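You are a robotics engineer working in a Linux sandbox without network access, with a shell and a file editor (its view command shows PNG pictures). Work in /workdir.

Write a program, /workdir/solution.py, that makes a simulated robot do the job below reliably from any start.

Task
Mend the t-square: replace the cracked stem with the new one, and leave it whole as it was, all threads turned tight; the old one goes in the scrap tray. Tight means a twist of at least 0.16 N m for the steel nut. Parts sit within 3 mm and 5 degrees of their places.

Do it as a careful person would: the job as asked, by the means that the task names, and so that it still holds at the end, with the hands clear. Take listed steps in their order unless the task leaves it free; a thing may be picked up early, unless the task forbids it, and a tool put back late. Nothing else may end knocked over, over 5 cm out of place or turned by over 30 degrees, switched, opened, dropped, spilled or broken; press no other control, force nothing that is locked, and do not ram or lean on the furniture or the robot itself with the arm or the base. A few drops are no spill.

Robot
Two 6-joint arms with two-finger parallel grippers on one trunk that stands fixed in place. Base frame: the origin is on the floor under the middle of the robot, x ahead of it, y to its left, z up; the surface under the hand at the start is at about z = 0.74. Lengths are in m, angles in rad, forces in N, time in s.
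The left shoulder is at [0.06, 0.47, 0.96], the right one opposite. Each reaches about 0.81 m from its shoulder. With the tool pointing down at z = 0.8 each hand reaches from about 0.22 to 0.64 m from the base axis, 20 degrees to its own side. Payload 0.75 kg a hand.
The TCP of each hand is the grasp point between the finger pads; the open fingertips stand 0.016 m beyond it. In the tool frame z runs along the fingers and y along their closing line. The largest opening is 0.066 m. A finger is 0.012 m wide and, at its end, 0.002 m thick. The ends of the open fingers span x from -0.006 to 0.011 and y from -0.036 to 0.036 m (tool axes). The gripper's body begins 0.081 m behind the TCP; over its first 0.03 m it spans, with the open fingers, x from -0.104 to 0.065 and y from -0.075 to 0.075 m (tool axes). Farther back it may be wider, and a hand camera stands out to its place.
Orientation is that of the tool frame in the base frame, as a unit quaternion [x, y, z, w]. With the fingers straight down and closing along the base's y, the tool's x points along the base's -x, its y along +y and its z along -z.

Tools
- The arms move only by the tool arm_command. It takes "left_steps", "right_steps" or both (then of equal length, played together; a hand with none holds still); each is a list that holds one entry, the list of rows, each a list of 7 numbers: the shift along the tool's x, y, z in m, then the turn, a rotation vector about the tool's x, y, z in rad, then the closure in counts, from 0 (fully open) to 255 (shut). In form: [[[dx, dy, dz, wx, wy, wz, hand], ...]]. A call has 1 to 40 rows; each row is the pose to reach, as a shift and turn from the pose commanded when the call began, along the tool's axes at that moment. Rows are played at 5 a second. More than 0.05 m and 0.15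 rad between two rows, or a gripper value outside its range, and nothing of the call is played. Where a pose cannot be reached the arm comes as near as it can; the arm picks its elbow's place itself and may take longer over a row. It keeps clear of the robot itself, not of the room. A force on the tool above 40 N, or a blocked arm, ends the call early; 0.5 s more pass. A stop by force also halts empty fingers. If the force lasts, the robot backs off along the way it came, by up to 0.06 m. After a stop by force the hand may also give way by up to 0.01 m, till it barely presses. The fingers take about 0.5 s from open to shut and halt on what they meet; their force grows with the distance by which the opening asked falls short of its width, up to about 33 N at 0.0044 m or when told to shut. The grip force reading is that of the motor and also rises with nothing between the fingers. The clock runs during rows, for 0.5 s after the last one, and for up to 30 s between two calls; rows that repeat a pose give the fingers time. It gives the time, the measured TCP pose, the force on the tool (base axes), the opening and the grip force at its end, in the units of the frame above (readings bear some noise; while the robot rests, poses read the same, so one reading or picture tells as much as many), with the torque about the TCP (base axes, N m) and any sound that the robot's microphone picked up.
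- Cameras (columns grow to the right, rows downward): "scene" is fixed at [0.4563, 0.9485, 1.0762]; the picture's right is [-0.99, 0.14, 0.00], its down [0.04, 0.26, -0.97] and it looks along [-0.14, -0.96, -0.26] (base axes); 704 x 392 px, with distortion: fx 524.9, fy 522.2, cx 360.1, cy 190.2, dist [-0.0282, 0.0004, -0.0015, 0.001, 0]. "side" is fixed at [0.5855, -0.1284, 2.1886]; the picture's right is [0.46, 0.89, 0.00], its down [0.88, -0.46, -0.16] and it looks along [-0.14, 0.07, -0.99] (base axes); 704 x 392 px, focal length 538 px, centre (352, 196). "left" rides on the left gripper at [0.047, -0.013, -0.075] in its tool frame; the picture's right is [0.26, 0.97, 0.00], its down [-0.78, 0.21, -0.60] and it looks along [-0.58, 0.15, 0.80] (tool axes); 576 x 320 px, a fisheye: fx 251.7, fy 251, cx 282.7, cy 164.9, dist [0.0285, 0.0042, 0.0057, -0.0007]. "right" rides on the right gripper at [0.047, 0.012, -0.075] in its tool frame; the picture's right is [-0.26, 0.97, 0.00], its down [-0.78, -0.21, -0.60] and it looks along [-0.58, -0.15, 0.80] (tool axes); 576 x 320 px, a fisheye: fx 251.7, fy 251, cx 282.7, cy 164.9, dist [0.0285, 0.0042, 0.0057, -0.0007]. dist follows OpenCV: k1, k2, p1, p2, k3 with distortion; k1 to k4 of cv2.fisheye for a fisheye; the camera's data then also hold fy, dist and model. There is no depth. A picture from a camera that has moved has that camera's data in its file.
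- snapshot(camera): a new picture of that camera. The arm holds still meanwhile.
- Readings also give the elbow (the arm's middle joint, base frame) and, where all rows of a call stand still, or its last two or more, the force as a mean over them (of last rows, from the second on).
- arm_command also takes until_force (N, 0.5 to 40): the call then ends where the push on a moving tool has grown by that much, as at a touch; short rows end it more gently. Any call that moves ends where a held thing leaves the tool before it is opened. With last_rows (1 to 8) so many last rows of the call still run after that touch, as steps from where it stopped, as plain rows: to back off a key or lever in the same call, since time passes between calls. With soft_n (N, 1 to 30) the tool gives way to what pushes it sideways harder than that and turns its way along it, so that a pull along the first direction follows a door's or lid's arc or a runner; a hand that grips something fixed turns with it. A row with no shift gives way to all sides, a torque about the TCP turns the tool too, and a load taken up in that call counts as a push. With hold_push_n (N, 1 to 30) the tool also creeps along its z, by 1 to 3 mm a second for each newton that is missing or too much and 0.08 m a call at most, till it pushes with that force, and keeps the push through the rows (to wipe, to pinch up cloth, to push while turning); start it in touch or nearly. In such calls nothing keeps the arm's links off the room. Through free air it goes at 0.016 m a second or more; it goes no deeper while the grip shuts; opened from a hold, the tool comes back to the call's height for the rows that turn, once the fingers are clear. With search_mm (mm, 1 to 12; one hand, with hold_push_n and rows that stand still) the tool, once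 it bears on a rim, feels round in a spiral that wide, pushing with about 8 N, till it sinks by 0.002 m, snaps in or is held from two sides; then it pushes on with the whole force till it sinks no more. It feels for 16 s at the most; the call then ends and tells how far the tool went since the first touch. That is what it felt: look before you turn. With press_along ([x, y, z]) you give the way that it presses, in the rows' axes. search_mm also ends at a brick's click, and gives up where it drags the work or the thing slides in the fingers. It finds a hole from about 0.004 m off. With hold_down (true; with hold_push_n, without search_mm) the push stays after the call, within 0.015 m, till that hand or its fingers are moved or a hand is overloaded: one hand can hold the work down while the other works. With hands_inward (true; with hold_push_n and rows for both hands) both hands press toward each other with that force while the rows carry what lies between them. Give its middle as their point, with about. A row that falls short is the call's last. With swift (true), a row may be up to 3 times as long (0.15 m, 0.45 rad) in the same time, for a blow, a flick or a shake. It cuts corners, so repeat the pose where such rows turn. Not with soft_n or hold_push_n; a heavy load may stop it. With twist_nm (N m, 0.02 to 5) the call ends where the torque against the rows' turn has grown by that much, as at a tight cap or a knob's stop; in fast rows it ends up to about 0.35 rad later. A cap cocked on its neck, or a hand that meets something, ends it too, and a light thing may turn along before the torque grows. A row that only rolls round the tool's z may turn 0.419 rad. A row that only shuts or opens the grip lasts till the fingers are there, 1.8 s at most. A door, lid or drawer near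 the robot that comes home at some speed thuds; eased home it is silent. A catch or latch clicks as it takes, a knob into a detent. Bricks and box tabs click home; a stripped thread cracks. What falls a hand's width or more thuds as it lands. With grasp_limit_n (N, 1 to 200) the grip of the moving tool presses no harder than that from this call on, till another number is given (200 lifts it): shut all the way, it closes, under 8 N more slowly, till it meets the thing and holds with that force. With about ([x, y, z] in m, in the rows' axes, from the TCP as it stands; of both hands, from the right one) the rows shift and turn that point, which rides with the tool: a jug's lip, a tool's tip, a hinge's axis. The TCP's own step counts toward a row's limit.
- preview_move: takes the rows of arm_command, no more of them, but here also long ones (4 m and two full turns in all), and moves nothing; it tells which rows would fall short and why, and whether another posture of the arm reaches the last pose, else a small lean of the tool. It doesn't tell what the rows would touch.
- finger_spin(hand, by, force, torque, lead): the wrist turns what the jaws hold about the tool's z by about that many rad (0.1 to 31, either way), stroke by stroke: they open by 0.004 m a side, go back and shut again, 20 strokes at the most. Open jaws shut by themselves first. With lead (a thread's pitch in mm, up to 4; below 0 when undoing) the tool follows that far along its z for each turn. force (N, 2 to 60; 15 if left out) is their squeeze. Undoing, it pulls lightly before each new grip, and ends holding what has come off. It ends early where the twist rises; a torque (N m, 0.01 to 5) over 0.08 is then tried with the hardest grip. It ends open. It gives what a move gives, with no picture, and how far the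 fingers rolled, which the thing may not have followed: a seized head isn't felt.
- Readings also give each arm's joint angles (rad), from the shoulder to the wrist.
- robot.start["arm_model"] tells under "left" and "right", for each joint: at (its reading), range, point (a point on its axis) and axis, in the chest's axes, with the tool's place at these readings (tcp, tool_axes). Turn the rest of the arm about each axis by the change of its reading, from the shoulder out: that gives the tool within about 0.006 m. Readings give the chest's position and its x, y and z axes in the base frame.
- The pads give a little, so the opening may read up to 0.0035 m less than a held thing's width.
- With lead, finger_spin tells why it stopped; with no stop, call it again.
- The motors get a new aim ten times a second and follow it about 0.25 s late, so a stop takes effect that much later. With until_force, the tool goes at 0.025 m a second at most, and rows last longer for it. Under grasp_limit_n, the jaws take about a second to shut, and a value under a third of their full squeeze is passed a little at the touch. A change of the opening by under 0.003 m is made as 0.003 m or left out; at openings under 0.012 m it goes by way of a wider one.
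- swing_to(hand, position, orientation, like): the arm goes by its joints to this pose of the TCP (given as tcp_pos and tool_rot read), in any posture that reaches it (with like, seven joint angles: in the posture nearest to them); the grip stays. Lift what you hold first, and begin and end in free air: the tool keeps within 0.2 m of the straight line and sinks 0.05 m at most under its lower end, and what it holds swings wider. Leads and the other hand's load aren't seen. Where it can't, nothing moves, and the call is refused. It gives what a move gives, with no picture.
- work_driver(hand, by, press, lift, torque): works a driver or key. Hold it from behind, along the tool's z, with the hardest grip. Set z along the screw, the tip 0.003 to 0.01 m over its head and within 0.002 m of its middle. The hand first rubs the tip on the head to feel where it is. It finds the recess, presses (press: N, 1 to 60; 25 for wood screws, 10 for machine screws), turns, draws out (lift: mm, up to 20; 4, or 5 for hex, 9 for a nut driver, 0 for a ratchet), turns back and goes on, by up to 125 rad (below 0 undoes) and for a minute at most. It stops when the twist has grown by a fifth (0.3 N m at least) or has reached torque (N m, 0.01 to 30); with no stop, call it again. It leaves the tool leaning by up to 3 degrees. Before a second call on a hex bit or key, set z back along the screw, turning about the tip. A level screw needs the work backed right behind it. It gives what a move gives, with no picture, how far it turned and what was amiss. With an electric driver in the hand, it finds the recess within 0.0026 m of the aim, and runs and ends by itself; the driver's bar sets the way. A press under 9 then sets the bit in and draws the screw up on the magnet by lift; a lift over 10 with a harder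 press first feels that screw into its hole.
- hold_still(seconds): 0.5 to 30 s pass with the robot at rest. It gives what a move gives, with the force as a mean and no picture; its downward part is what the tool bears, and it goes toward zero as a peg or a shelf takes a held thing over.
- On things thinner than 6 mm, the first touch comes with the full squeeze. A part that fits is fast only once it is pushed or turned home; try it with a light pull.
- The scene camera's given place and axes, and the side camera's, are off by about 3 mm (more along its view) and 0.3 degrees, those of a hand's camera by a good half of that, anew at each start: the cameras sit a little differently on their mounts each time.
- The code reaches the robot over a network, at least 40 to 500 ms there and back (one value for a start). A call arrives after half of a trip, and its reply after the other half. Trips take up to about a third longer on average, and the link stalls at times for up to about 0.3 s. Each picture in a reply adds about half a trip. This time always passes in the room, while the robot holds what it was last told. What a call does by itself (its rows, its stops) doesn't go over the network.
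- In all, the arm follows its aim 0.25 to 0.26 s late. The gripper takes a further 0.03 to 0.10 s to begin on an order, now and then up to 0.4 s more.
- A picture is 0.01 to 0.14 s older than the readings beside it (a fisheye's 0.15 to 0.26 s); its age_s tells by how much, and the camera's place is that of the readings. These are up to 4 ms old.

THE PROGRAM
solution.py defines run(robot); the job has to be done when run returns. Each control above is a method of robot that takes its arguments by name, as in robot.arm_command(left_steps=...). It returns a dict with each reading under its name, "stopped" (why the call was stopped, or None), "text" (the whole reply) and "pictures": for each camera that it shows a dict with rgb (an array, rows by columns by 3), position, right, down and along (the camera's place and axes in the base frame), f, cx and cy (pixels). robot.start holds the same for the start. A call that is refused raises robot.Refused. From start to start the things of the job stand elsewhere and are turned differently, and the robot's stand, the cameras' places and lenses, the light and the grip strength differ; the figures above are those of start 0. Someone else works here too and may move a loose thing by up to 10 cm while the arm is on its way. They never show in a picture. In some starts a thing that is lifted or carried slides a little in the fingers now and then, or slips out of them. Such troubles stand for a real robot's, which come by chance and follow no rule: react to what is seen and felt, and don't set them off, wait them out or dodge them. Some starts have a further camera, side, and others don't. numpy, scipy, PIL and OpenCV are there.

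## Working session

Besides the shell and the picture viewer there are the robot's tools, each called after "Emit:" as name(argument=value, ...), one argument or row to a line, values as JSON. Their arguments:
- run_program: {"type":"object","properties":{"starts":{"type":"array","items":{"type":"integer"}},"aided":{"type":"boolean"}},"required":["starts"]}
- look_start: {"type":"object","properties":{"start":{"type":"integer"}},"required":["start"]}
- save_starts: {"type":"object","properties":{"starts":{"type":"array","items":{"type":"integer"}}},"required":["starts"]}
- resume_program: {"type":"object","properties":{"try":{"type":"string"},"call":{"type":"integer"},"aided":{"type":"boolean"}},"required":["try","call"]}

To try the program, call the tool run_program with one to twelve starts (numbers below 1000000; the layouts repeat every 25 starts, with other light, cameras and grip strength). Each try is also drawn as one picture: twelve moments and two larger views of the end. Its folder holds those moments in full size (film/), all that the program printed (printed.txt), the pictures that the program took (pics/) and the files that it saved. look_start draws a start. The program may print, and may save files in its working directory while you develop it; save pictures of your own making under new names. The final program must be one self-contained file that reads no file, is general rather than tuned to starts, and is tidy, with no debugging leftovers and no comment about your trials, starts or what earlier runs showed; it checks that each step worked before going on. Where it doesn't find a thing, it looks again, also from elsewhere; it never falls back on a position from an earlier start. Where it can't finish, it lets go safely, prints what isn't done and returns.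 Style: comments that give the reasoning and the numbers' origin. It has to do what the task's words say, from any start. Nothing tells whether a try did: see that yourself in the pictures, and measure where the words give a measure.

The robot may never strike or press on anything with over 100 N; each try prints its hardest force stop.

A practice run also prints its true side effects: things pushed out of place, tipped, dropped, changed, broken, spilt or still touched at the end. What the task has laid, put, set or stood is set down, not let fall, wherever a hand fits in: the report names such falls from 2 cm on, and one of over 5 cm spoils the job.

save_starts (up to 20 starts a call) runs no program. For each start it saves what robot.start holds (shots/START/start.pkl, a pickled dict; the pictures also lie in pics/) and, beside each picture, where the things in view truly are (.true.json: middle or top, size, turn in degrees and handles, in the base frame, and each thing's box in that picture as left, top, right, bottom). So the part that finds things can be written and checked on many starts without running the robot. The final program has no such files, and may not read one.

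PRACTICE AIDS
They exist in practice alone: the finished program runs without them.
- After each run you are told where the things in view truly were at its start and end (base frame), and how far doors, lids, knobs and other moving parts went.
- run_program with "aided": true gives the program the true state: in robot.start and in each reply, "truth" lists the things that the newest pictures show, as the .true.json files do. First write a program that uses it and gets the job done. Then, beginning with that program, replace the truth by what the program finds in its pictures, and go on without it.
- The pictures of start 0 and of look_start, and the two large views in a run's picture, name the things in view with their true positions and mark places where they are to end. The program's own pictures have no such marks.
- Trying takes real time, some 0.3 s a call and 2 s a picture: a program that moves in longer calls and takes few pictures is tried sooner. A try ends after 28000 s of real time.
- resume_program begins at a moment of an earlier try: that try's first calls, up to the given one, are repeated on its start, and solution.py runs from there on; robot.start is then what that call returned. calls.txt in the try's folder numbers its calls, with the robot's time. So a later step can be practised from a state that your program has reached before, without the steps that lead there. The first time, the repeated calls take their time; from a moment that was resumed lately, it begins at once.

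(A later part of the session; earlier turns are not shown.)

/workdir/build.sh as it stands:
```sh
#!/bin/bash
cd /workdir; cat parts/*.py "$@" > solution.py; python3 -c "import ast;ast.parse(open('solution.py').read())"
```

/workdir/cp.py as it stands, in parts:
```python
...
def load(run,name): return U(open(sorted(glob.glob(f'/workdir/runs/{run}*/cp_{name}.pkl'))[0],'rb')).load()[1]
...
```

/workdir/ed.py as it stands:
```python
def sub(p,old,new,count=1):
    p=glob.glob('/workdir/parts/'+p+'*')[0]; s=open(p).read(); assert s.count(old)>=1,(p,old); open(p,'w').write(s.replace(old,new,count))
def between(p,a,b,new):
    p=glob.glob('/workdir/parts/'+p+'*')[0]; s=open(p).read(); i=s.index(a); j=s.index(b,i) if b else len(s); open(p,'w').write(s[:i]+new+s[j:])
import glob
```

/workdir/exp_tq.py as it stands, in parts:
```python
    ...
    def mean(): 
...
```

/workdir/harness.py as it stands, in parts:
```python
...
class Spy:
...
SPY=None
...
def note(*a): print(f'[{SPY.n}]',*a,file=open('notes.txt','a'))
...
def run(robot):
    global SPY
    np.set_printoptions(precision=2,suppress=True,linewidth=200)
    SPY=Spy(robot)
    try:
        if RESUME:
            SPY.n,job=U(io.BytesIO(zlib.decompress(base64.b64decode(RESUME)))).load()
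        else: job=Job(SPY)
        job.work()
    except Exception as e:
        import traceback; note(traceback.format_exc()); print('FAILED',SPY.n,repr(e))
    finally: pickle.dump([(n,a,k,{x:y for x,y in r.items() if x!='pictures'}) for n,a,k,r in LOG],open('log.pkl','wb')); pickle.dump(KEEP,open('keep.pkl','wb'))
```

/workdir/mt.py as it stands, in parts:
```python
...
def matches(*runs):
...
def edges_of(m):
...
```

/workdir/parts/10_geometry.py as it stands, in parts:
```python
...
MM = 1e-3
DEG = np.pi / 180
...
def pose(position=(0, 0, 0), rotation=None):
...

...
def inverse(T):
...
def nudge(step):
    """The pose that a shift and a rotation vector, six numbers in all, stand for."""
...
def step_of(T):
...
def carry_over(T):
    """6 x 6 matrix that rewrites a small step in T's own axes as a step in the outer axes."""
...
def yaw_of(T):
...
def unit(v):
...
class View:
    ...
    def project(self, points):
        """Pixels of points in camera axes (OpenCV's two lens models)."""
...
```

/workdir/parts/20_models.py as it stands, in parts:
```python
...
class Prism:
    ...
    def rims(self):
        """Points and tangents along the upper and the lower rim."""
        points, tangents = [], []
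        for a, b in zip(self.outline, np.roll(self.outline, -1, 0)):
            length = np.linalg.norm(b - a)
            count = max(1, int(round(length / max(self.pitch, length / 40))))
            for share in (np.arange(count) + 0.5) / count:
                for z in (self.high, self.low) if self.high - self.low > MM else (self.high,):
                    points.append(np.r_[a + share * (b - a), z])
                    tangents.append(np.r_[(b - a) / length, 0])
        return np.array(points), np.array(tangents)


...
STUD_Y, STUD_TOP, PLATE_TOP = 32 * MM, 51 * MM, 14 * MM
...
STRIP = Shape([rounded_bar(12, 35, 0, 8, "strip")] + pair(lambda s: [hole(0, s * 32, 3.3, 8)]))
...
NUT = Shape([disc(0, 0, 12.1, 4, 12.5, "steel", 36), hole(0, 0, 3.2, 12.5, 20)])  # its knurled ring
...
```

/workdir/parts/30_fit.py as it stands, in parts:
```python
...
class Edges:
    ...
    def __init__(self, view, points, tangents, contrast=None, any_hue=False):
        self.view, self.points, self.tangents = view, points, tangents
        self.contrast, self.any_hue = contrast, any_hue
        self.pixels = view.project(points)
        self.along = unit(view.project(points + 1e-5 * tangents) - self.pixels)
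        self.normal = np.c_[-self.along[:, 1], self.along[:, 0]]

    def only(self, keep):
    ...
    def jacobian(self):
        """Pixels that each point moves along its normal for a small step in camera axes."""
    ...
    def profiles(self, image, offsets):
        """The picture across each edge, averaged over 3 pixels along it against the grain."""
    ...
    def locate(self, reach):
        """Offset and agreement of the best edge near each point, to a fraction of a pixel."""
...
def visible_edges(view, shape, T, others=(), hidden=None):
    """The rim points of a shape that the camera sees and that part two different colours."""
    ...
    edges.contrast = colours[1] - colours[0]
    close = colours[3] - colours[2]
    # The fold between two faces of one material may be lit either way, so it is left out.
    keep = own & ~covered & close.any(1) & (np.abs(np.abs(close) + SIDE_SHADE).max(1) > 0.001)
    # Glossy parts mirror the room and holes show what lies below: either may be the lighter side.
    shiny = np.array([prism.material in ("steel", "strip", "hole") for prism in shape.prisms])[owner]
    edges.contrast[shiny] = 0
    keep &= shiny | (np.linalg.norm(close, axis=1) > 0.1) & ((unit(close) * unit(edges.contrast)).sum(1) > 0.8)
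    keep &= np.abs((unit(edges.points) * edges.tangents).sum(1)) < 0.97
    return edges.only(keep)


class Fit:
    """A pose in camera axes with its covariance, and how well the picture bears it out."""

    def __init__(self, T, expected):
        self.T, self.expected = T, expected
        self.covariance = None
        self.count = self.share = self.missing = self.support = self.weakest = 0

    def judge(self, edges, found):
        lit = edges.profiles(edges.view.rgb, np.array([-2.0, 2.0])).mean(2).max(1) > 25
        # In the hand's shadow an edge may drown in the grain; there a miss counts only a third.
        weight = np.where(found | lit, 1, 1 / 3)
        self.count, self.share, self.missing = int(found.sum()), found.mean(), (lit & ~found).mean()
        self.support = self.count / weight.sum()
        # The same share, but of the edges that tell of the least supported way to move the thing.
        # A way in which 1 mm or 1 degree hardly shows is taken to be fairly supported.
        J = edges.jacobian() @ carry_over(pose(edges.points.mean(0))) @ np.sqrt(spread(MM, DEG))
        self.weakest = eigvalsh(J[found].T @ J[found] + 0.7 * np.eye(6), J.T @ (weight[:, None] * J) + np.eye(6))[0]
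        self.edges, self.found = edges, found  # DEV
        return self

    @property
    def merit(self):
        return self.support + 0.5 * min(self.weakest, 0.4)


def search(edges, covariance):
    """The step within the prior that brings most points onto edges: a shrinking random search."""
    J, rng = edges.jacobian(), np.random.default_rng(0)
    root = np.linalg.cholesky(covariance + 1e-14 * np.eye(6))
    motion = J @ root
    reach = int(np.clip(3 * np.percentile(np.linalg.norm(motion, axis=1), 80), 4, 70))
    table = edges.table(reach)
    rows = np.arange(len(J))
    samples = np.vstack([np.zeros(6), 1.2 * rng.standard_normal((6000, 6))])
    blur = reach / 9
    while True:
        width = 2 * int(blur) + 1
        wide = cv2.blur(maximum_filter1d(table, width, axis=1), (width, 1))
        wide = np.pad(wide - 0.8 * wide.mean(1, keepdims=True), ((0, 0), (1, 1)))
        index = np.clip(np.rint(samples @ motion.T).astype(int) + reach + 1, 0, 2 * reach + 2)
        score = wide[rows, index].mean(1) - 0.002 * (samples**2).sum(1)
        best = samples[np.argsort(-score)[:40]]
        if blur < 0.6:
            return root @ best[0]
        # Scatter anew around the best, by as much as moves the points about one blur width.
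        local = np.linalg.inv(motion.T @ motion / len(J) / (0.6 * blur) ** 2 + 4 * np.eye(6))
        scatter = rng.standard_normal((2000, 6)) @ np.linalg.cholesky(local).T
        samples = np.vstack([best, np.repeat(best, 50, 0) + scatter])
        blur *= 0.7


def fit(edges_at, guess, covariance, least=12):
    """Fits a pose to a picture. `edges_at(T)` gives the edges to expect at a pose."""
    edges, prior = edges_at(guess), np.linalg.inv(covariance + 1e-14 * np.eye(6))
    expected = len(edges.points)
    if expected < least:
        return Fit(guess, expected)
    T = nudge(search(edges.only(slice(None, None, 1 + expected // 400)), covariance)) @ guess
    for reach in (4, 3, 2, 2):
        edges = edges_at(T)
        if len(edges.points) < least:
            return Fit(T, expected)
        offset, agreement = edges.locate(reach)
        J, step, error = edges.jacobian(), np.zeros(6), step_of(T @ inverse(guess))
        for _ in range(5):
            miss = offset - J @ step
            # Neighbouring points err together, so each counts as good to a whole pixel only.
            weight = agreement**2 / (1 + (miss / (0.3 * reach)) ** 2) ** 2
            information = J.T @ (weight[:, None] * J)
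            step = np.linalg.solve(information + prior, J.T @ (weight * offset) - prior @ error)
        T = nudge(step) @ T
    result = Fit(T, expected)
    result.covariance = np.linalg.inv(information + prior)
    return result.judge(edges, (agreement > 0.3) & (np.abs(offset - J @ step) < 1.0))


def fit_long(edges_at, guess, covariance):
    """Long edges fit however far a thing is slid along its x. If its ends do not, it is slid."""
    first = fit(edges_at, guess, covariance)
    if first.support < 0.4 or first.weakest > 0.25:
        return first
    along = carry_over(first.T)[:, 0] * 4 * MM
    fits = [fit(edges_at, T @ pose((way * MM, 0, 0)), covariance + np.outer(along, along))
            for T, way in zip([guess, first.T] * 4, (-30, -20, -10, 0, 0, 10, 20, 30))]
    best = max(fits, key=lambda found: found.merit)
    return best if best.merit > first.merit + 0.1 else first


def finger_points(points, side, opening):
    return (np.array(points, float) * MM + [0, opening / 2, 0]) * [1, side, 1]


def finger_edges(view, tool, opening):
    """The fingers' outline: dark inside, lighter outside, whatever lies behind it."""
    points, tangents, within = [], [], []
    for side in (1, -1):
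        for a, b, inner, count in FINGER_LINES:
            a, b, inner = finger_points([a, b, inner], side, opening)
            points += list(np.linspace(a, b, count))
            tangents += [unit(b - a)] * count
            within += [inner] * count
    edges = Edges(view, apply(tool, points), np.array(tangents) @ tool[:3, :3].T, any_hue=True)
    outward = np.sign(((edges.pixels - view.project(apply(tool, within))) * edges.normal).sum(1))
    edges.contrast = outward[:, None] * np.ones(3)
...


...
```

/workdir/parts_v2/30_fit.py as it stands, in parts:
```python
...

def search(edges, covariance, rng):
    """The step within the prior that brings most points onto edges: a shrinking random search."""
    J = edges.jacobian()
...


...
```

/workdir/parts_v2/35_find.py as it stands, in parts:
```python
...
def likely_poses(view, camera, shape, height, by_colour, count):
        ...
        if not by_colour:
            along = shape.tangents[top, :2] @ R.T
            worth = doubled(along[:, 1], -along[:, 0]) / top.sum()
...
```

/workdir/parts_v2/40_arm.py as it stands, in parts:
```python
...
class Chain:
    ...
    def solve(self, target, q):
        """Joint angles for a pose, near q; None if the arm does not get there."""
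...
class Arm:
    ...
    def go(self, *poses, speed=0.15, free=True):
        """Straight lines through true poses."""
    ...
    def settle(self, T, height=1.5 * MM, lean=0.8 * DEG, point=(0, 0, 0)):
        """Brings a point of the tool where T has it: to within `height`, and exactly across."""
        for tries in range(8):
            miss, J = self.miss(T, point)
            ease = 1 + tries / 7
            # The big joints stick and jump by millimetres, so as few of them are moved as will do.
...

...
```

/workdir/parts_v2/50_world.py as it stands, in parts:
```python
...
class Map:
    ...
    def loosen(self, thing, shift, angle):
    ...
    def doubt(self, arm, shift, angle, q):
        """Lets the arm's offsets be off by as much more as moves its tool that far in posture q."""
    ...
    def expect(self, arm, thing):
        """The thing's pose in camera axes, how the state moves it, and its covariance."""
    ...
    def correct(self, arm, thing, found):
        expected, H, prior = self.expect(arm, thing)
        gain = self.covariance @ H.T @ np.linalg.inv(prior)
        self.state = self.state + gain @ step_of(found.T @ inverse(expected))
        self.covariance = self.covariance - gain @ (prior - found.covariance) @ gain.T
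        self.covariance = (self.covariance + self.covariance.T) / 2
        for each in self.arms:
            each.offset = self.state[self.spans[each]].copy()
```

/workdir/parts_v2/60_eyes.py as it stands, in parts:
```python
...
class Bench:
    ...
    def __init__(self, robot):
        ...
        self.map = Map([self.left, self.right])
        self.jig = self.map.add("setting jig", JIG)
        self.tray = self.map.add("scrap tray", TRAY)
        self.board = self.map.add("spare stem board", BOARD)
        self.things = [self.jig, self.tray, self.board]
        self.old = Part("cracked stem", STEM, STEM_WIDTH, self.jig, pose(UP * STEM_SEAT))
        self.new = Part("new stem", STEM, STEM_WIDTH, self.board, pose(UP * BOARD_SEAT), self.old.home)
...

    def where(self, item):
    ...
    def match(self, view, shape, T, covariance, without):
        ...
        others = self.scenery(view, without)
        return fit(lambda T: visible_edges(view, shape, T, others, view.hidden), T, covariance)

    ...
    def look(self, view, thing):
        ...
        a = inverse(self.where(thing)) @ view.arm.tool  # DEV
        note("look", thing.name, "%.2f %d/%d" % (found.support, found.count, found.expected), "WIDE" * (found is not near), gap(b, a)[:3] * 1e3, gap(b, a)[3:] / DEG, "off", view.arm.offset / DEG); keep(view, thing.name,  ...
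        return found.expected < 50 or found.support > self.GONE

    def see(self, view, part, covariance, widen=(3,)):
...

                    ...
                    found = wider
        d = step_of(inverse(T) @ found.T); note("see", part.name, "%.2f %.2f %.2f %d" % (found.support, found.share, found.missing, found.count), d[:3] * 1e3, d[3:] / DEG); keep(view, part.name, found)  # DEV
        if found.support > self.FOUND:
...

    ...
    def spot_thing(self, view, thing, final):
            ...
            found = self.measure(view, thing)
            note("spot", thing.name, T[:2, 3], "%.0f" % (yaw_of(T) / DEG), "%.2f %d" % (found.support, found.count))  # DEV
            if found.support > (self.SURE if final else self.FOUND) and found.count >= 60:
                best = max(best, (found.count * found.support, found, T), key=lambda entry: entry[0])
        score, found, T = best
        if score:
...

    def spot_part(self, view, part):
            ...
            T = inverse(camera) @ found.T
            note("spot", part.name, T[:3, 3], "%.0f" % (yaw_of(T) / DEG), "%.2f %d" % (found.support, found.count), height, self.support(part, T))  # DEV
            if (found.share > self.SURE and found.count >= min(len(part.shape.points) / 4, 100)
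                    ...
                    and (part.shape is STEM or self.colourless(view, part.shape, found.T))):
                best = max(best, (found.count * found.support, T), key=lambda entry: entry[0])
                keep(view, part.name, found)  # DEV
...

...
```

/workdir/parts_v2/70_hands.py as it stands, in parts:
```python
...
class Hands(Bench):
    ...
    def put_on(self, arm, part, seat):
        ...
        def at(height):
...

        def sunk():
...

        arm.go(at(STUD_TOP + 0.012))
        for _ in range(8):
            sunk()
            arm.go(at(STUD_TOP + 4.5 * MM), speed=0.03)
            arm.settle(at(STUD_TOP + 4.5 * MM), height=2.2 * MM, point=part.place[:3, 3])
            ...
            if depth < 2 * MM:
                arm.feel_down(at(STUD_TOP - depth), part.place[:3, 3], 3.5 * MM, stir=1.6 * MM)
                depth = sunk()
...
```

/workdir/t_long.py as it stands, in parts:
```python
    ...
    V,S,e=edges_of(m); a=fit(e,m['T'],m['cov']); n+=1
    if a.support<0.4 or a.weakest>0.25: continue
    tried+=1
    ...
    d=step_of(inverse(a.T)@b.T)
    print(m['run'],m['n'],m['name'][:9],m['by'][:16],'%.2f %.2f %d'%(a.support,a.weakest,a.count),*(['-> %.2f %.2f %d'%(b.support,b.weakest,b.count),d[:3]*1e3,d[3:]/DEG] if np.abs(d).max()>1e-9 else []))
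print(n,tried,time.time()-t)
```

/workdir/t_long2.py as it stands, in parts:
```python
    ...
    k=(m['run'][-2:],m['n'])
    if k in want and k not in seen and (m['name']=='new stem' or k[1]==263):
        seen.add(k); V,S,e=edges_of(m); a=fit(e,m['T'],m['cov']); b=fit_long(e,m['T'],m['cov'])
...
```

View /workdir/v/a.png

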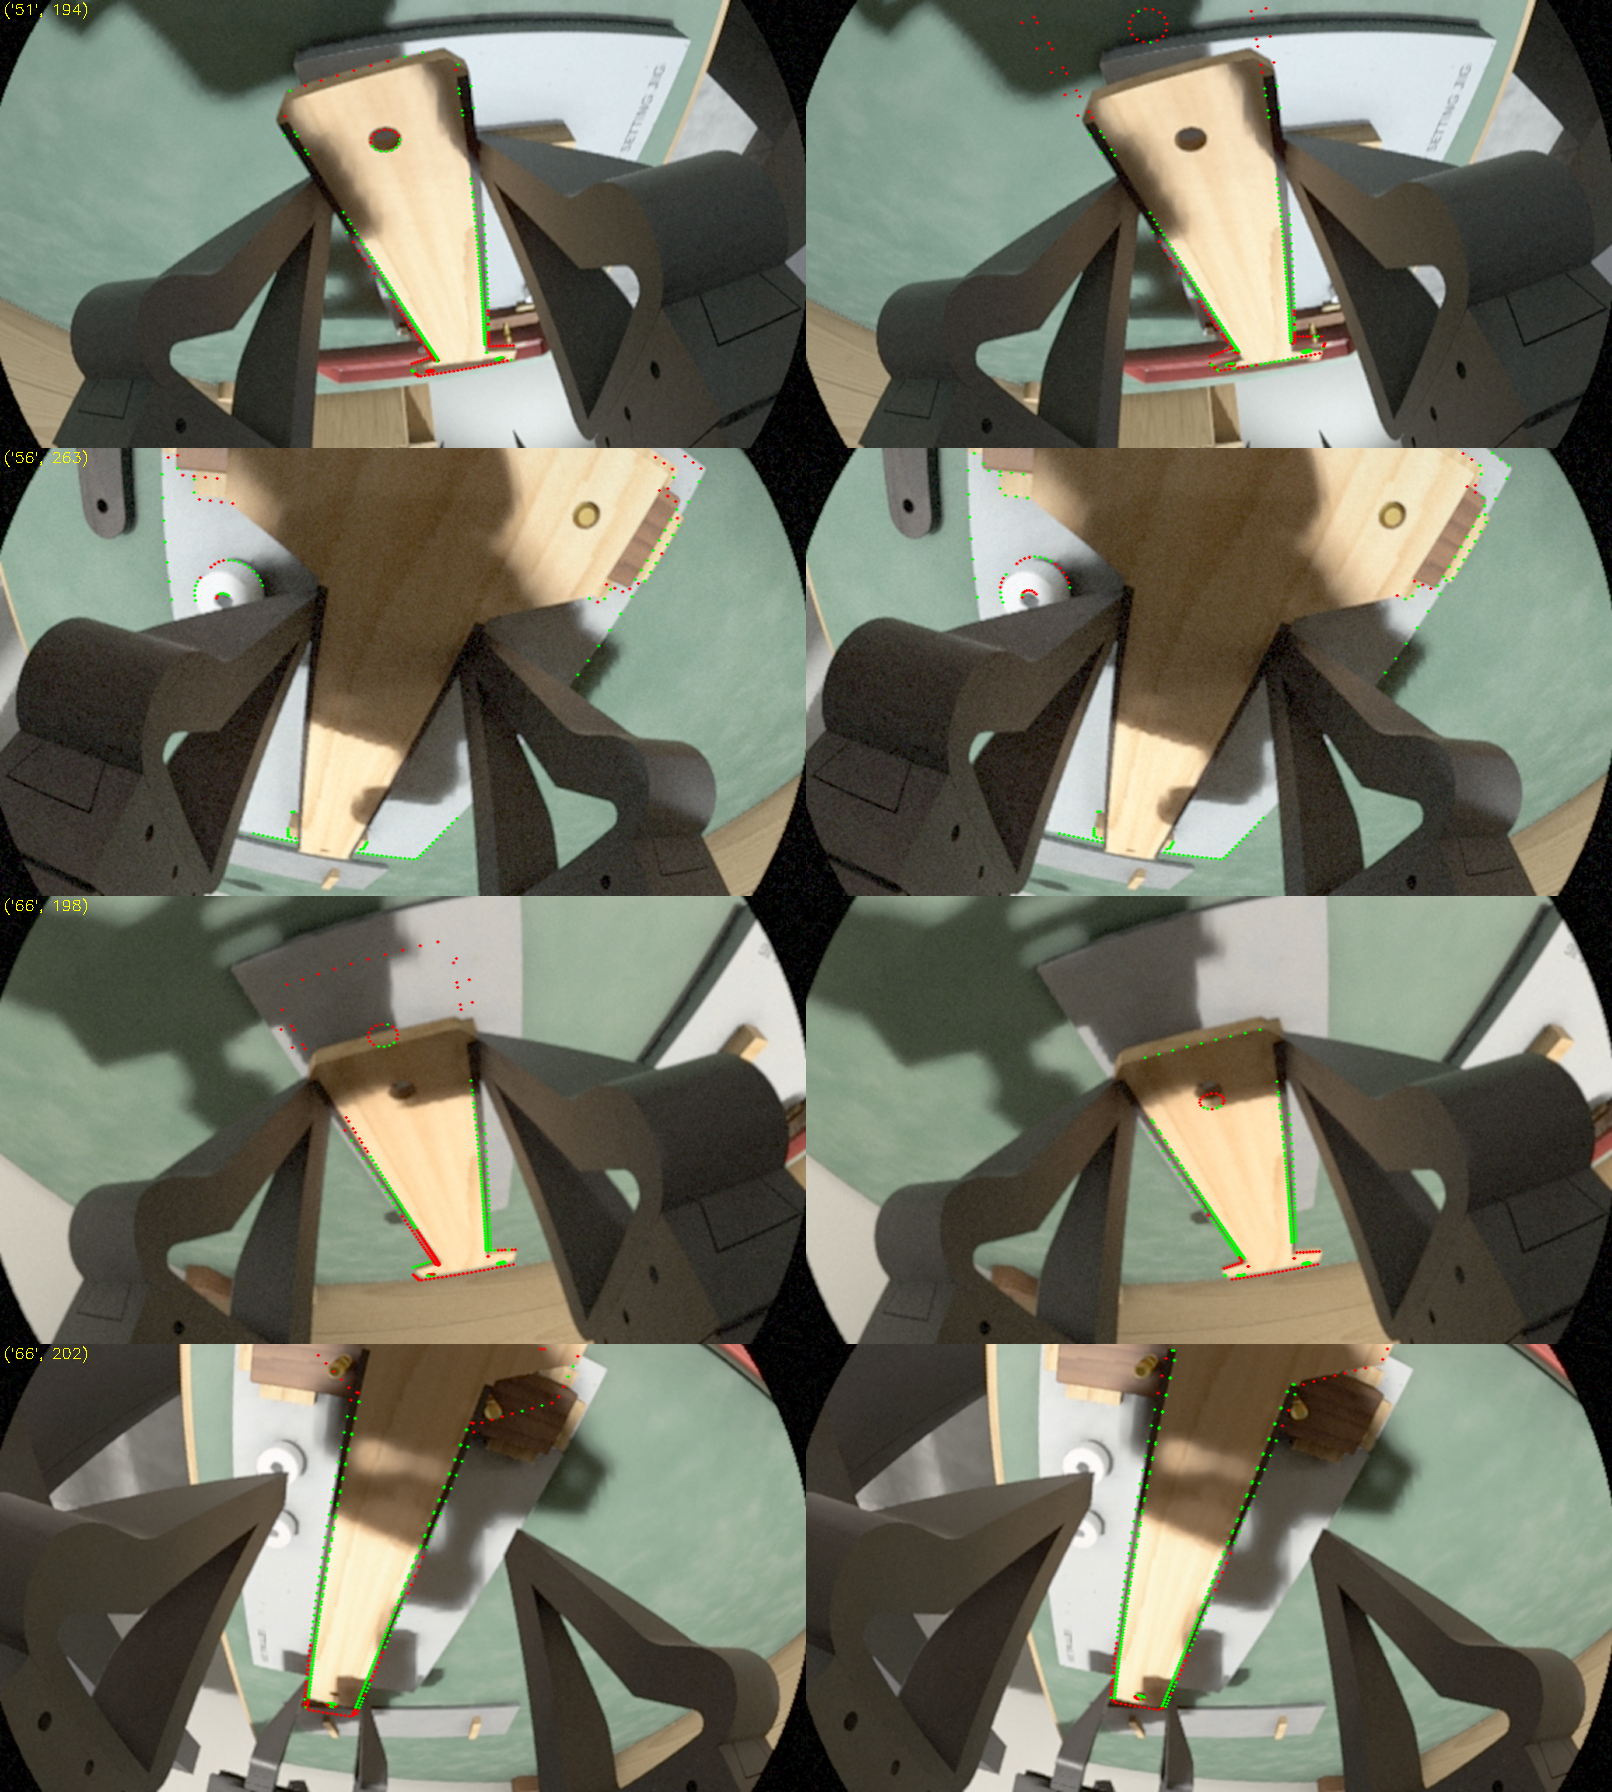

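```bash
cd /workdir && python3 - <<'EOF'
from ed import *
sub('20','''        """Points and tangents along the upper and the lower rim."""''','''        """Points along the upper and the lower rim, and the piece of rim that each stands for."""''')
sub('20','tangents.append(np.r_[(b - a) / length, 0])','tangents.append(np.r_[(b - a) / count, 0])')
sub('30','''        self.along = unit(view.project(points + 1e-5 * tangents) - self.pixels)
''','''        piece = (view.project(points + 0.01 * tangents) - self.pixels) / 0.01
        self.length, self.along = np.linalg.norm(piece, axis=-1), unit(piece)
''')
sub('30','np.abs((unit(edges.points) * edges.tangents).sum(1)) < 0.97','np.abs((unit(edges.points) * unit(edges.tangents)).sum(1)) < 0.97')
sub('30','tangents += [unit(b - a)] * count','tangents += [(b - a) / count] * count')
sub('35','along = shape.tangents[top, :2] @ R.T','along = unit(shape.tangents[top, :2]) @ R.T')
sub('30','self.edges, self.found = edges, found  # DEV','self.edges, self.found, self.lit = edges, found, lit  # DEV')
EOF
cat > t_long3.py <<'EOF'
from mt import *
out=[]; rng=np.random.default_rng(1); part=int(sys.argv[1])
last={}
for m in matches('022_start51','022_start56'):
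    if m['name'] not in('setting jig','scrap tray','spare stem board','new stem','cracked stem'): continue
    if 'spot' in m['by'] or m['support']<0.55 or m['count']<25: continue
    k=(m['run'],m['n'],m['name'])
    if k not in last or m['support']>last[k]['support']+0.1: last[k]=m
L=[m for m in last.values() if m['name']!='setting jig' or rng.random()<0.25]
for m in L[part::2]:
    V,S,e=edges_of(m); T=m['out']; al=carry_over(T)[:,0]*4*MM; fs=[]
    for way in (0,-30,-20,-10,10,20,30):
      for cov in (m['cov'],m['cov']+np.outer(al,al)):
        f=fit(e,T@pose((way*MM,0,0)),cov)
        if f.count:
            s=np.abs(f.edges.jacobian()@carry_over(f.T)[:,0])*MM
            fs.append(dict(way=way,off=(inverse(T)@f.T)[0,3]*1e3,found=f.found,lit=f.lit,len=f.edges.length,s=s,support=f.support,weakest=f.weakest))
    out.append(((m['run'],m['n'],m['name'],m['by']),fs))
pickle.dump(out,open(f'/tmp/long{part}.pkl','wb')); print(len(out))
EOF
export OMP_NUM_THREADS=1; python3 t_long3.py 0 & python3 t_long3.py 1; wait
cat > t_long4.py <<'EOF'
import pickle,numpy as np
np.set_printoptions(precision=2,suppress=True,linewidth=200)
D=pickle.load(open('/tmp/long0.pkl','rb'))+pickle.load(open('/tmp/long1.pkl','rb'))
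def ev(cap,cross,neg,norm=False):
    def f(x):
        w=np.minimum(x['len'],cap)*(1+cross*np.minimum(x['s']/0.5,1)); v=np.where(x['found'],1,np.where(x['lit'],-neg,-neg/3))
        return (w*v).sum(),w.sum()
    return f
M={'old':lambda x:(x['support']+0.5*min(x['weakest'],.4),1)}
for cap in (1,6,12,30):
  for cross in (0,2,100):
    for neg in (0.0,0.5,1): M[(cap,cross,neg)]=ev(cap,cross,neg)
for k,f in M.items():
    g=[]
    for key,fs in D:
        R=[f(x) for x in fs if abs(x['off'])<2.5]; W=[f(x) for x in fs if abs(x['off'])>5]
        if R and W: g.append((R[0][0]-max(w[0] for w in W))/R[0][1])
    g=np.sort(g); print(k,len(g),g[:6],np.percentile(g,[10,50]))
EOF
python3 t_long4.py
```

```text
48
48
old 96 [-0.15 -0.09 -0.08 -0.02 -0.   -0.  ] [0.01 0.24]
(1, 0, 0.0) 96 [-0.09 -0.06 -0.04 -0.04 -0.03 -0.03] [0.01 0.09]
(1, 0, 0.5) 96 [-0.1  -0.04 -0.04 -0.04 -0.03 -0.01] [0.02 0.17]
(1, 0, 1) 96 [-0.1  -0.05 -0.05 -0.04 -0.04 -0.01] [0.05 0.23]
(1, 2, 0.0) 96 [-0.11 -0.04 -0.03 -0.03 -0.01 -0.01] [0.01 0.17]
(1, 2, 0.5) 96 [-0.06 -0.05 -0.02 -0.01 -0.01 -0.  ] [0.02 0.27]
(1, 2, 1) 96 [-0.09 -0.06 -0.03 -0.01  0.    0.  ] [0.04 0.38]
(1, 100, 0.0) 96 [-0.21 -0.12 -0.08 -0.08 -0.07 -0.06] [-0.03  0.3 ]
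(1, 100, 0.5) 96 [-0.13 -0.12 -0.08 -0.06 -0.06 -0.05] [0.05 0.51]
(1, 100, 1) 96 [-0.22 -0.12 -0.08 -0.06 -0.06 -0.05] [0.11 0.66]
(6, 0, 0.0) 96 [-0.1  -0.06 -0.04 -0.03 -0.03 -0.01] [0.  0.1]
(6, 0, 0.5) 96 [-0.15 -0.07 -0.03 -0.02 -0.01 -0.01] [0.02 0.17]
(6, 0, 1) 96 [-0.21 -0.09 -0.04 -0.02 -0.01 -0.01] [0.02 0.23]
(6, 2, 0.0) 96 [-0.12 -0.09 -0.05 -0.03 -0.02 -0.02] [-0.    0.19]
(6, 2, 0.5) 96 [-0.13 -0.06 -0.04 -0.03 -0.01 -0.01] [0.01 0.28]
(6, 2, 1) 96 [-0.18 -0.07 -0.06 -0.04 -0.01 -0.01] [0.03 0.38]
(6, 100, 0.0) 96 [-0.23 -0.19 -0.14 -0.12 -0.1  -0.1 ] [-0.07  0.33]
(6, 100, 0.5) 96 [-0.18 -0.13 -0.12 -0.11 -0.1  -0.1 ] [-0.04  0.51]
(6, 100, 1) 96 [-0.21 -0.18 -0.15 -0.13 -0.1  -0.09] [-0.03  0.58]
(12, 0, 0.0) 96 [-0.17 -0.1  -0.05 -0.04 -0.04 -0.03] [0.   0.11]
(12, 0, 0.5) 96 [-0.26 -0.12 -0.05 -0.02 -0.01 -0.01] [0.02 0.18]
(12, 0, 1) 96 [-0.34 -0.14 -0.06 -0.02 -0.01  0.  ] [0.03 0.24]
(12, 2, 0.0) 96 [-0.16 -0.13 -0.09 -0.03 -0.02 -0.02] [-0.    0.19]
(12, 2, 0.5) 96 [-0.23 -0.11 -0.04 -0.03 -0.03 -0.01] [0.01 0.29]
(12, 2, 1) 96 [-0.3  -0.12 -0.07 -0.04 -0.03 -0.01] [0.03 0.39]
(12, 100, 0.0) 96 [-0.24 -0.18 -0.13 -0.12 -0.1  -0.09] [-0.07  0.34]
(12, 100, 0.5) 96 [-0.17 -0.12 -0.12 -0.1  -0.1  -0.09] [-0.05  0.48]
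(12, 100, 1) 96 [-0.26 -0.17 -0.15 -0.11 -0.09 -0.09] [-0.03  0.54]
(30, 0, 0.0) 96 [-0.2  -0.14 -0.05 -0.05 -0.05 -0.04] [-0.    0.11]
(30, 0, 0.5) 96 [-0.29 -0.16 -0.05 -0.02 -0.01 -0.  ] [0.02 0.18]
(30, 0, 1) 96 [-0.37 -0.19 -0.06 -0.02 -0.01 -0.  ] [0.05 0.24]
(30, 2, 0.0) 96 [-0.18 -0.13 -0.11 -0.03 -0.03 -0.02] [-0.    0.18]
(30, 2, 0.5) 96 [-0.25 -0.15 -0.03 -0.03 -0.02 -0.02] [0.03 0.29]
(30, 2, 1) 96 [-0.33 -0.17 -0.04 -0.04 -0.03 -0.01] [0.04 0.38]
(30, 100, 0.0) 96 [-0.24 -0.18 -0.11 -0.1  -0.1  -0.09] [-0.07  0.34]
(30, 100, 0.5) 96 [-0.17 -0.12 -0.1  -0.1  -0.09 -0.09] [-0.05  0.48]
(30, 100, 1) 96 [-0.25 -0.17 -0.15 -0.1  -0.09 -0.08] [-0.03  0.54]
```

```bash
cd /workdir && cat > t_long5.py <<'EOF'
exec(open('t_long4.py').read().split("M={")[0])
f=ev(1e-9,2,0.5)
def endw(x):
    c=np.minimum(x['s']/0.5,1)*np.where(x['found']|x['lit'],1,1/3); return ((c*x['found']).sum()+1)/(c.sum()+1.5)
g=[]
for key,fs in D:
    R=[x for x in fs if abs(x['off'])<2.5]; W=[x for x in fs if abs(x['off'])>5]
    if R and W:
        w=max(W,key=lambda x:f(x)[0]); g.append(((f(R[0])[0]-f(w)[0])/f(R[0])[1],key,R[0]['support'],endw(R[0]),R[0]['weakest'],w['off'],w['support'],endw(w),w['weakest']))
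g.sort(key=lambda x:x[0])
for x in g[:14]: print('%.2f'%x[0],x[1],np.array(x[2:]))
A=np.array([x[2:] for x in g]); print(np.percentile(A[:,[1,2,5,6]],[0,5,10,25,50,75,90,95,100],axis=0).T)
EOF
python3 t_long5.py
```

```text
-0.06 ('022_start51', 194, 'new stem', 'see<see_held') [ 0.64  0.35  0.15 21.72  0.67  0.45  0.4 ]
-0.05 ('022_start56', 197, 'scrap tray', 'measure<look') [ 0.92  0.95  0.57 13.71  0.93  0.94  0.64]
-0.03 ('022_start51', 192, 'new stem', 'see<see_held') [0.75 0.41 0.3  9.49 0.79 0.36 0.15]
-0.02 ('022_start56', 199, 'scrap tray', 'measure<look') [ 0.98  0.95  0.7  -6.31  1.    0.95  0.7 ]
-0.01 ('022_start56', 205, 'scrap tray', 'measure<look') [0.98 0.98 0.75 6.66 0.98 0.98 0.73]
-0.01 ('022_start56', 212, 'spare stem board', 'measure<look') [  0.72   0.39   0.29 -14.93   0.66   0.37   0.16]
-0.00 ('022_start51', 177, 'scrap tray', 'measure<look') [ 1.    0.96  0.73 -5.25  0.98  0.96  0.72]
0.00 ('022_start51', 181, 'scrap tray', 'measure<look') [0.94 0.98 0.76 5.97 0.94 0.98 0.75]
0.02 ('022_start51', 175, 'scrap tray', 'measure<look') [ 1.    0.95  0.73 -9.59  1.    0.96  0.7 ]
0.03 ('022_start51', 173, 'scrap tray', 'measure<look') [ 1.    0.95  0.73 -6.22  0.98  0.95  0.63]
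0.03 ('022_start56', 201, 'scrap tray', 'measure<look') [ 1.    0.96  0.73 -9.96  1.    0.96  0.7 ]
0.05 ('022_start56', 239, 'new stem', 'see<see_held') [ 0.66  0.52  0.37 32.05  0.68  0.44  0.03]
0.07 ('022_start51', 224, 'new stem', 'see<confirm') [0.93 0.66 0.4  6.44 0.9  0.49 0.14]
0.11 ('022_start56', 210, 'new stem', 'see<see_lying') [0.89 0.64 0.32 6.35 0.86 0.52 0.18]
[[0.35 0.51 0.61 0.68 0.75 0.81 0.93 0.95 0.98]
 [0.03 0.17 0.25 0.35 0.47 0.58 0.71 0.73 0.85]
 [0.08 0.22 0.24 0.31 0.35 0.43 0.52 0.95 0.98]
 [0.01 0.05 0.06 0.08 0.14 0.23 0.37 0.7  0.75]]
```

```bash
cd /workdir && cp parts_v2/10* parts_v2/30* parts_v2/35* parts/ && python3 - <<'EOF'
from ed import *
sub('20','''        """Points along the upper and the lower rim, and the piece of rim that each stands for."""''','''        """Points and tangents along the upper and the lower rim."""''')
sub('20','tangents.append(np.r_[(b - a) / count, 0])','tangents.append(np.r_[(b - a) / length, 0])')
between('30','class Fit:','def search(','''class Fit:
    """A pose in camera axes with its covariance, and how well the picture bears it out."""

    def __init__(self, T, expected, covariance=None):
        self.T, self.expected, self.covariance = T, expected, covariance
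        self.count = self.share = self.missing = self.support = self.endwise = self.evidence = 0

    def judge(self, edges, found):
        lit = edges.profiles(edges.view.rgb, np.array([-2.0, 2.0])).mean(2).max(1) > 25
        self.count, self.share, self.missing = int(found.sum()), found.mean(), (lit & ~found).mean()
        # In the hand's shadow an edge may drown in the grain; there a miss counts only a third.
        weight = np.where(found | lit, 1, 1 / 3)
        self.support = self.count / weight.sum()
        # Only ends and holes show a slide along the thing's x: those that 2 mm move by a pixel.
        ends = weight * np.minimum(np.abs(edges.jacobian() @ carry_over(self.T)[:, 0]) * 2 * MM, 1)
        self.endwise = (ends[found].sum() + 1) / (ends.sum() + 1.5)
        self.evidence = (weight + 2 * ends) @ np.where(found, 1, -0.5)
        self.edges, self.found, self.lit = edges, found, lit  # DEV
        return self


''')
between('30','def fit(edges_at','def finger_points','''def fit(edges_at, guess, covariance, least=12):
    """Fits a pose to a picture. `edges_at(T)` gives the edges to expect at a pose."""
    edges, prior = edges_at(guess), np.linalg.inv(covariance + 1e-14 * np.eye(6))
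    expected = len(edges.points)
    if expected < least:
        return Fit(guess, expected)
    T = nudge(search(edges.only(slice(None, None, 1 + expected // 400)), covariance)) @ guess
    for reach in (4, 3, 2, 2):
        edges = edges_at(T)
        if len(edges.points) < least:
            return Fit(T, expected)
        offset, agreement = edges.locate(reach)
        J, step, error = edges.jacobian(), np.zeros(6), step_of(T @ inverse(guess))
        for _ in range(5):
            miss = offset - J @ step
            # Neighbouring points err together, so each counts as good to a whole pixel only.
            weight = agreement**2 / (1 + (miss / (0.3 * reach)) ** 2) ** 2
            information = J.T @ (weight[:, None] * J)
            step = np.linalg.solve(information + prior, J.T @ (weight * offset) - prior @ error)
        T = nudge(step) @ T
    found = (agreement > 0.3) & (np.abs(offset - J @ step) < 1.0)
    return Fit(T, expected, np.linalg.inv(information + prior)).judge(edges, found)


def fit_long(edges_at, guess, covariance):
    """Long edges fit however far a thing is slid along its x, so if its ends do not, it is slid."""
    first = fit(edges_at, guess, covariance)
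    if first.support < 0.4 or first.endwise > 0.6:
        return first
    along = carry_over(first.T)[:, 0] * 4 * MM
    fits = [fit(edges_at, T @ pose((way * MM, 0, 0)), covariance + np.outer(along, along))
            for T, way in zip([guess, first.T] * 4, (-30, -20, -10, 0, 0, 10, 20, 30))]
    best = max(fits, key=lambda found: found.evidence)
    return best if best.endwise > 0.5 and best.evidence > first.evidence + 0.12 * first.expected else first


''')
sub('30','def search(edges, covariance, rng):','def search(edges, covariance):')
sub('30','''    J = edges.jacobian()
    root =''','''    J, rng = edges.jacobian(), np.random.default_rng(0)
    root =''')
sub('60','''        return fit(lambda T: visible_edges(view, shape, T, others, view.hidden), T, covariance)''',
'''        how = fit if shape in (NUT, STRIP) else fit_long
        return how(lambda T: visible_edges(view, shape, T, others, view.hidden), T, covariance)''')
sub('50','''        expected, H, prior = self.expect(arm, thing)
        gain = self.covariance @ H.T @ np.linalg.inv(prior)
        self.state = self.state + gain @ step_of(found.T @ inverse(expected))
''','''        expected, H, prior = self.expect(arm, thing)
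        step = step_of(found.T @ inverse(expected))
        if step @ np.linalg.solve(prior, step) > 8**2:  # it has moved, or a picture has misled the map
            self.loosen(thing, 15 * MM, 2 * DEG)
            self.doubt(arm, 3 * MM, 1.5 * DEG, arm.q)
            _, H, prior = self.expect(arm, thing)
            note("SURPRISE", thing.name)  # DEV
        gain = self.covariance @ H.T @ np.linalg.inv(prior)
        self.state = self.state + gain @ step
''')
sub('60','''            note("spot", thing.name, T[:2, 3], "%.0f" % (yaw_of(T) / DEG), "%.2f %d" % (found.support, found.count))  # DEV
            if found.support > (self.SURE if final else self.FOUND) and found.count >= 60:
                best = max(best, (found.count * found.support, found, T), key=lambda entry: entry[0])
''','''            note("spot", thing.name, T[:2, 3], "%.0f" % (yaw_of(T) / DEG), "%.2f %.2f %d %d" % (found.support, found.endwise, found.count, found.evidence))  # DEV
            if found.count >= 60 and found.support > self.FOUND and not (final and min(found.support, found.endwise + 0.15) < self.SURE):
                best = max(best, (found.evidence, found, T), key=lambda entry: entry[0])
''')
sub('60','"%.2f %d/%d" % (found.support, found.count, found.expected)','"%.2f e%.2f %d/%d" % (found.support, found.endwise, found.count, found.expected)')
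sub('60','"%.2f %.2f %.2f %d" % (found.support, found.share, found.missing, found.count), d[:3]','"%.2f %.2f %.2f e%.2f %d" % (found.support, found.share, found.missing, found.endwise, found.count), d[:3]')
sub('60','best = max(best, (found.count * found.support, T), key','best = max(best, (found.evidence, T), key')
sub('60','''T[:3, 3], "%.0f" % (yaw_of(T) / DEG), "%.2f %d" % (found.support, found.count), height''','''T[:3, 3], "%.0f" % (yaw_of(T) / DEG), "%.2f e%.2f %d" % (found.support, found.endwise, found.count), height''')
EOF
sed -i 's/if a.support<0.4 or a.weakest>0.25: continue/if a.support<0.4 or a.endwise>0.6: continue/; s/a.weakest/a.endwise/; s/b.weakest/b.endwise/' t_long.py
export OMP_NUM_THREADS=1; (python3 t_long.py 022_start51 022_start56 > o1.txt &  python3 t_long.py 022_start66 > o2.txt; wait); cat o1.txt o2.txt | grep -v "start66 [23]" | cut -c10- | grep -v -E "spot_(thi|par).* 0\.[45][0-9] 0\.[0-3][0-9] [0-9]+$"; grep "start66 2" o2.txt | head -12 | cut -c10-; cat t_spot.py
```

```text
51 4 setting j measure<spot_thi 0.44 0.21 299 -> 0.91 0.89 613 [-38.39  -0.32   1.82] [-0.3   0.39  0.03]
51 6 setting j measure<spot_thi 0.55 0.52 176
51 6 setting j measure<spot_thi 0.48 0.52 146
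51 10 scrap tra measure<spot_thi 0.67 0.36 96 -> 0.94 0.90 136 [8.43 0.62 2.58] [ 0.04  0.77 -0.26]
51 12 spare ste measure<spot_thi 0.70 0.06 177
51 12 spare ste measure<spot_thi 0.63 0.20 168 -> 0.83 0.70 256 [-30.71  -0.46  -1.14] [-0.04 -0.27  0.1 ]
51 14 spare ste measure<spot_thi 0.47 0.07 203 -> 0.81 0.72 313 [46.19 -4.3  -8.17] [-1.34 -1.82  0.8 ]
51 16 setting j measure<look 0.64 0.26 122
51 18 setting j measure<look 0.44 0.57 42
51 18 setting j measure<look 0.46 0.57 44
51 148 setting j measure<look 0.74 0.54 137
51 181 cracked s see<see_lying 0.81 0.51 233
51 188 new stem see<see_lying 0.82 0.51 263
51 192 new stem see<see_held 0.81 0.54 244
51 194 new stem see<see_held 0.64 0.37 196
51 194 new stem see<see_held 0.63 0.33 192
51 194 new stem see<see_held 0.68 0.48 212
51 224 new stem see<confirm 0.92 0.58 272 -> 0.97 0.95 289 [ 1.24 -0.03  0.01] [-0.    0.09  0.02]
51 242 setting j measure<look 0.89 0.57 141
51 244 setting j measure<look 0.87 0.58 142
51 247 setting j measure<look 0.77 0.56 133
51 250 setting j measure<look 0.80 0.60 200
56 4 setting j measure<spot_thi 0.49 0.14 210 -> 0.79 0.94 371 [-33.13   0.69   0.07] [-0.36 -0.56 -0.65]
56 6 setting j measure<spot_thi 0.57 0.57 174
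56 6 setting j measure<spot_thi 0.48 0.40 146 -> 0.58 0.57 176 [-26.68   0.72   1.12] [ 0.27 -0.13  0.15]
56 8 scrap tra measure<spot_thi 0.48 0.12 69 -> 0.85 0.75 127 [57.68  0.08  1.05] [-0.1   0.33 -0.09]
56 10 scrap tra measure<spot_thi 0.50 0.51 71 -> 0.95 0.88 134 [ 69.48   2.06 -14.84] [ 0.15 -0.14  0.  ]
56 10 scrap tra measure<spot_thi 0.66 0.34 94 -> 0.95 0.90 134 [-44.84   0.01   0.02] [0.04 0.41 0.06]
56 12 spare ste measure<spot_thi 0.67 0.55 170 -> 0.81 0.83 214 [-12.65  -4.93 -13.64] [-0.68 -3.12  1.05]
56 171 setting j measure<look 0.75 0.59 261
56 173 setting j measure<look 0.77 0.51 155
56 178 setting j measure<look 0.88 0.51 160
56 182 setting j measure<look 0.47 0.54 26
56 205 cracked s see<see_lying 0.85 0.55 237
56 212 spare ste measure<look 0.76 0.57 64
56 222 new stem spot_part<find 0.72 0.45 187 -> 0.88 0.97 224 [5.03 0.56 2.22] [ 8.49 -0.73  0.05]
56 222 new stem spot_part<find 0.61 0.02 121
56 224 new stem spot_part<find 0.60 0.40 179 -> 0.81 0.92 227 [ 3.49  0.14 -2.92] [ 8.77 -3.19  0.77]
56 229 new stem see<see_lying 0.76 0.42 266 -> 0.90 0.71 314 [ 1.3   0.19 -1.58] [ 5.39 -0.37 -0.02]
56 231 new stem see<see_lying 0.82 0.59 260 -> 0.90 0.80 287 [ 0.01  0.1  -0.97] [ 3.6  -0.09 -0.01]
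56 239 new stem see<see_held 0.67 0.45 197
56 239 new stem see<see_held 0.67 0.55 201
56 239 new stem see<see_held 0.69 0.57 203
56 263 setting j measure<look 0.75 0.51 105 -> 0.80 0.59 113 [-1.37  0.01 -0.04] [-0.02 -0.07 -0.02]
56 279 setting j measure<look 0.54 0.55 18 -> 0.58 0.62 19 [-0.8   0.12 -1.08] [-0.37  0.38  0.02]
56 286 setting j measure<look 0.85 0.49 174
56 289 setting j measure<look 0.88 0.60 164
56 294 setting j measure<look 0.77 0.55 146
56 297 setting j measure<look 0.81 0.57 222
56 319 setting j measure<look 0.63 0.52 99 -> 0.67 0.60 108 [-0.51 -0.05 -0.04] [ 0.04 -0.07  0.01]
56 320 setting j measure<look 0.65 0.58 105
56 420 setting j measure<look 0.68 0.57 152
1.470712184906
66 6 setting j measure<spot_thi 0.61 0.55 181
66 6 setting j measure<spot_thi 0.49 0.25 150 -> 0.62 0.57 184 [-30.16  -0.82  -0.88] [ 0.03 -0.27  0.25]
66 12 spare ste measure<spot_thi 0.41 0.09 206 -> 0.79 0.70 402 [-42.08   2.8  -11.82] [ 2.92 -2.79 -0.31]
66 14 spare ste measure<spot_thi 0.52 0.43 259 -> 0.81 0.70 409 [-21.29   3.69 -16.73] [ 2.21 -3.97 -0.57]
66 14 spare ste measure<spot_thi 0.51 0.07 259 -> 0.81 0.70 410 [30.49 -0.25  4.12] [1.42 1.86 0.33]
66 18 setting j measure<look 0.40 0.51 27
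66 18 setting j measure<look 0.40 0.51 27
66 183 cracked s see<see_lying 0.77 0.55 220 -> 0.81 0.72 232 [-3.49 -0.11 -0.37] [ 0.02 -0.44  0.03]
66 188 spare ste measure<look 0.72 0.36 328 -> 0.80 0.56 371 [-12.06   0.31  -2.26] [ 0.15 -0.6  -0.07]
66 188 new stem see<see_lying 0.74 0.43 260 -> 0.81 0.63 291 [-16.96   0.26  -2.62] [ 0.01 -0.73 -0.08]
66 190 spare ste measure<look 0.53 0.13 46 -> 0.76 0.72 64 [-21.58   0.03  -0.37] [-0.05 -0.1  -0.  ]
66 190 new stem see<see_lying 0.65 0.25 197 -> 0.80 0.58 226 [-19.35   0.15  -0.75] [ 0.03 -0.19 -0.04]
66 190 new stem see<see_lying 0.68 0.26 203 -> 0.80 0.58 225 [-18.47   0.23  -1.16] [ 0.38 -0.29 -0.06]
66 198 new stem see<see_held 0.54 0.33 168
66 198 new stem see<see_held 0.71 0.26 214
.18865418434143
66 200 new stem see<see_held 0.57 0.23 171 -> 0.68 0.53 191 [-19.37   0.15  -0.65] [ 0.89 -0.08 -0.02]
66 200 new stem see<see_held 0.56 0.26 169 -> 0.70 0.54 189 [-17.97   0.29  -4.21] [ 3.04 -0.99 -0.03]
66 200 new stem see<see_held 0.55 0.25 169 -> 0.71 0.55 192 [-17.95   0.3   -4.37] [ 3.53 -1.04 -0.03]
66 202 new stem see<hand_over 0.76 0.32 213 -> 0.84 0.54 229 [-17.18   0.01   0.46] [1.93 0.47 0.04]
66 204 new stem see<hand_over 0.70 0.18 210 -> 0.81 0.52 230 [-15.49  -0.04   0.16] [0.31 0.15 0.02]
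66 204 new stem see<hand_over 0.71 0.22 213 -> 0.83 0.59 234 [-12.91   0.07  -0.2 ] [2.65 0.14 0.01]
66 206 new stem see<hand_over 0.69 0.23 210
66 206 new stem see<hand_over 0.68 0.27 209
66 215 new stem see<see_held 0.76 0.26 213
66 217 new stem see<see_held 0.72 0.13 208
66 222 new stem see<see_held 0.74 0.13 212 -> 0.89 0.58 241 [-14.38   0.     0.11] [0.67 0.1  0.01]
66 224 new stem see<see_held 0.76 0.12 212 -> 0.95 0.79 253 [-14.18   0.01   0.08] [0.88 0.1  0.  ]
from dev import *
import dev
class R:
    def __init__(s,n): s.start=pickle.load(open(f'shots/{n}/start.pkl','rb'))
    def snapshot(s,camera): return s.start
LOG=[]
dev.note=lambda *a: LOG.append(a)
def truth(s):
    th=start_truth(s%25); th.update(start_truth(s)); 
    if 'scrap tray' not in th:
        for k in (s+25,s%25+25,s%25):
            th={**start_truth(k),**th}
    out={}
    for name,key,off in (('setting jig','clamp strip',0),('scrap tray','scrap tray',0),('spare stem board','new stem',-.134)):
        if key in th: c=th[key]; out[name]=flat_pose(*c['centre'][:2],MAT,c['yaw']*DEG)@pose((off,0,0))
    return out
if __name__=='__main__':
  for s in range(int(sys.argv[1]),int(sys.argv[2])):
    b=Bench(R(s)); tr=truth(s); line=f'{s:2d}'; t0=time.time()
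    for arm,things in ((b.left,(b.jig,b.tray)),(b.right,(b.board,))):
        v=b.snap(arm)
        for th in things:
            LOG.clear(); ok=b.spot_thing(v,th,True); sup=' '.join(a[-1].replace(' ','/') for a in LOG)
            if ok and th.name in tr:
                g=gap(tr[th.name]@pose(th.shape.points.mean(0)),b.where(th)@pose(th.shape.points.mean(0))); 
                line+=f' | {th.name[:5]} {g[0]*1e3:4.0f} {g[1]*1e3:4.0f} {wrap(g[5],np.pi if th is b.tray else 2*np.pi)/DEG:5.1f} [{sup}]'
            else: line+=f' | {th.name[:5]} {ok} [{sup}]'
    print(line,'%.0fs'%(time.time()-t0),flush=True)
```

```bash
cd /workdir && python3 - <<'EOF'
from ed import *
sub('70','''        for _ in range(8):
            sunk()
            arm.go(at(STUD_TOP + 4.5''','''        for tries in range(8):
            sunk()
            arm.go(at(STUD_TOP + 4.5''')
sub('70','stir=1.6 * MM)','stir=(1.6 + 0.2 * tries) * MM)')
s=open('harness.py').read()
s=s.replace("    SPY=Spy(robot)\n","    SPY=Spy(robot); pickle.dump({k:v for k,v in robot.start.items() if k!='pictures'},open('start.pkl','wb'))\n")
open('harness.py','w').write(s)
EOF
./build.sh harness.py
```

```text
(no output)
```

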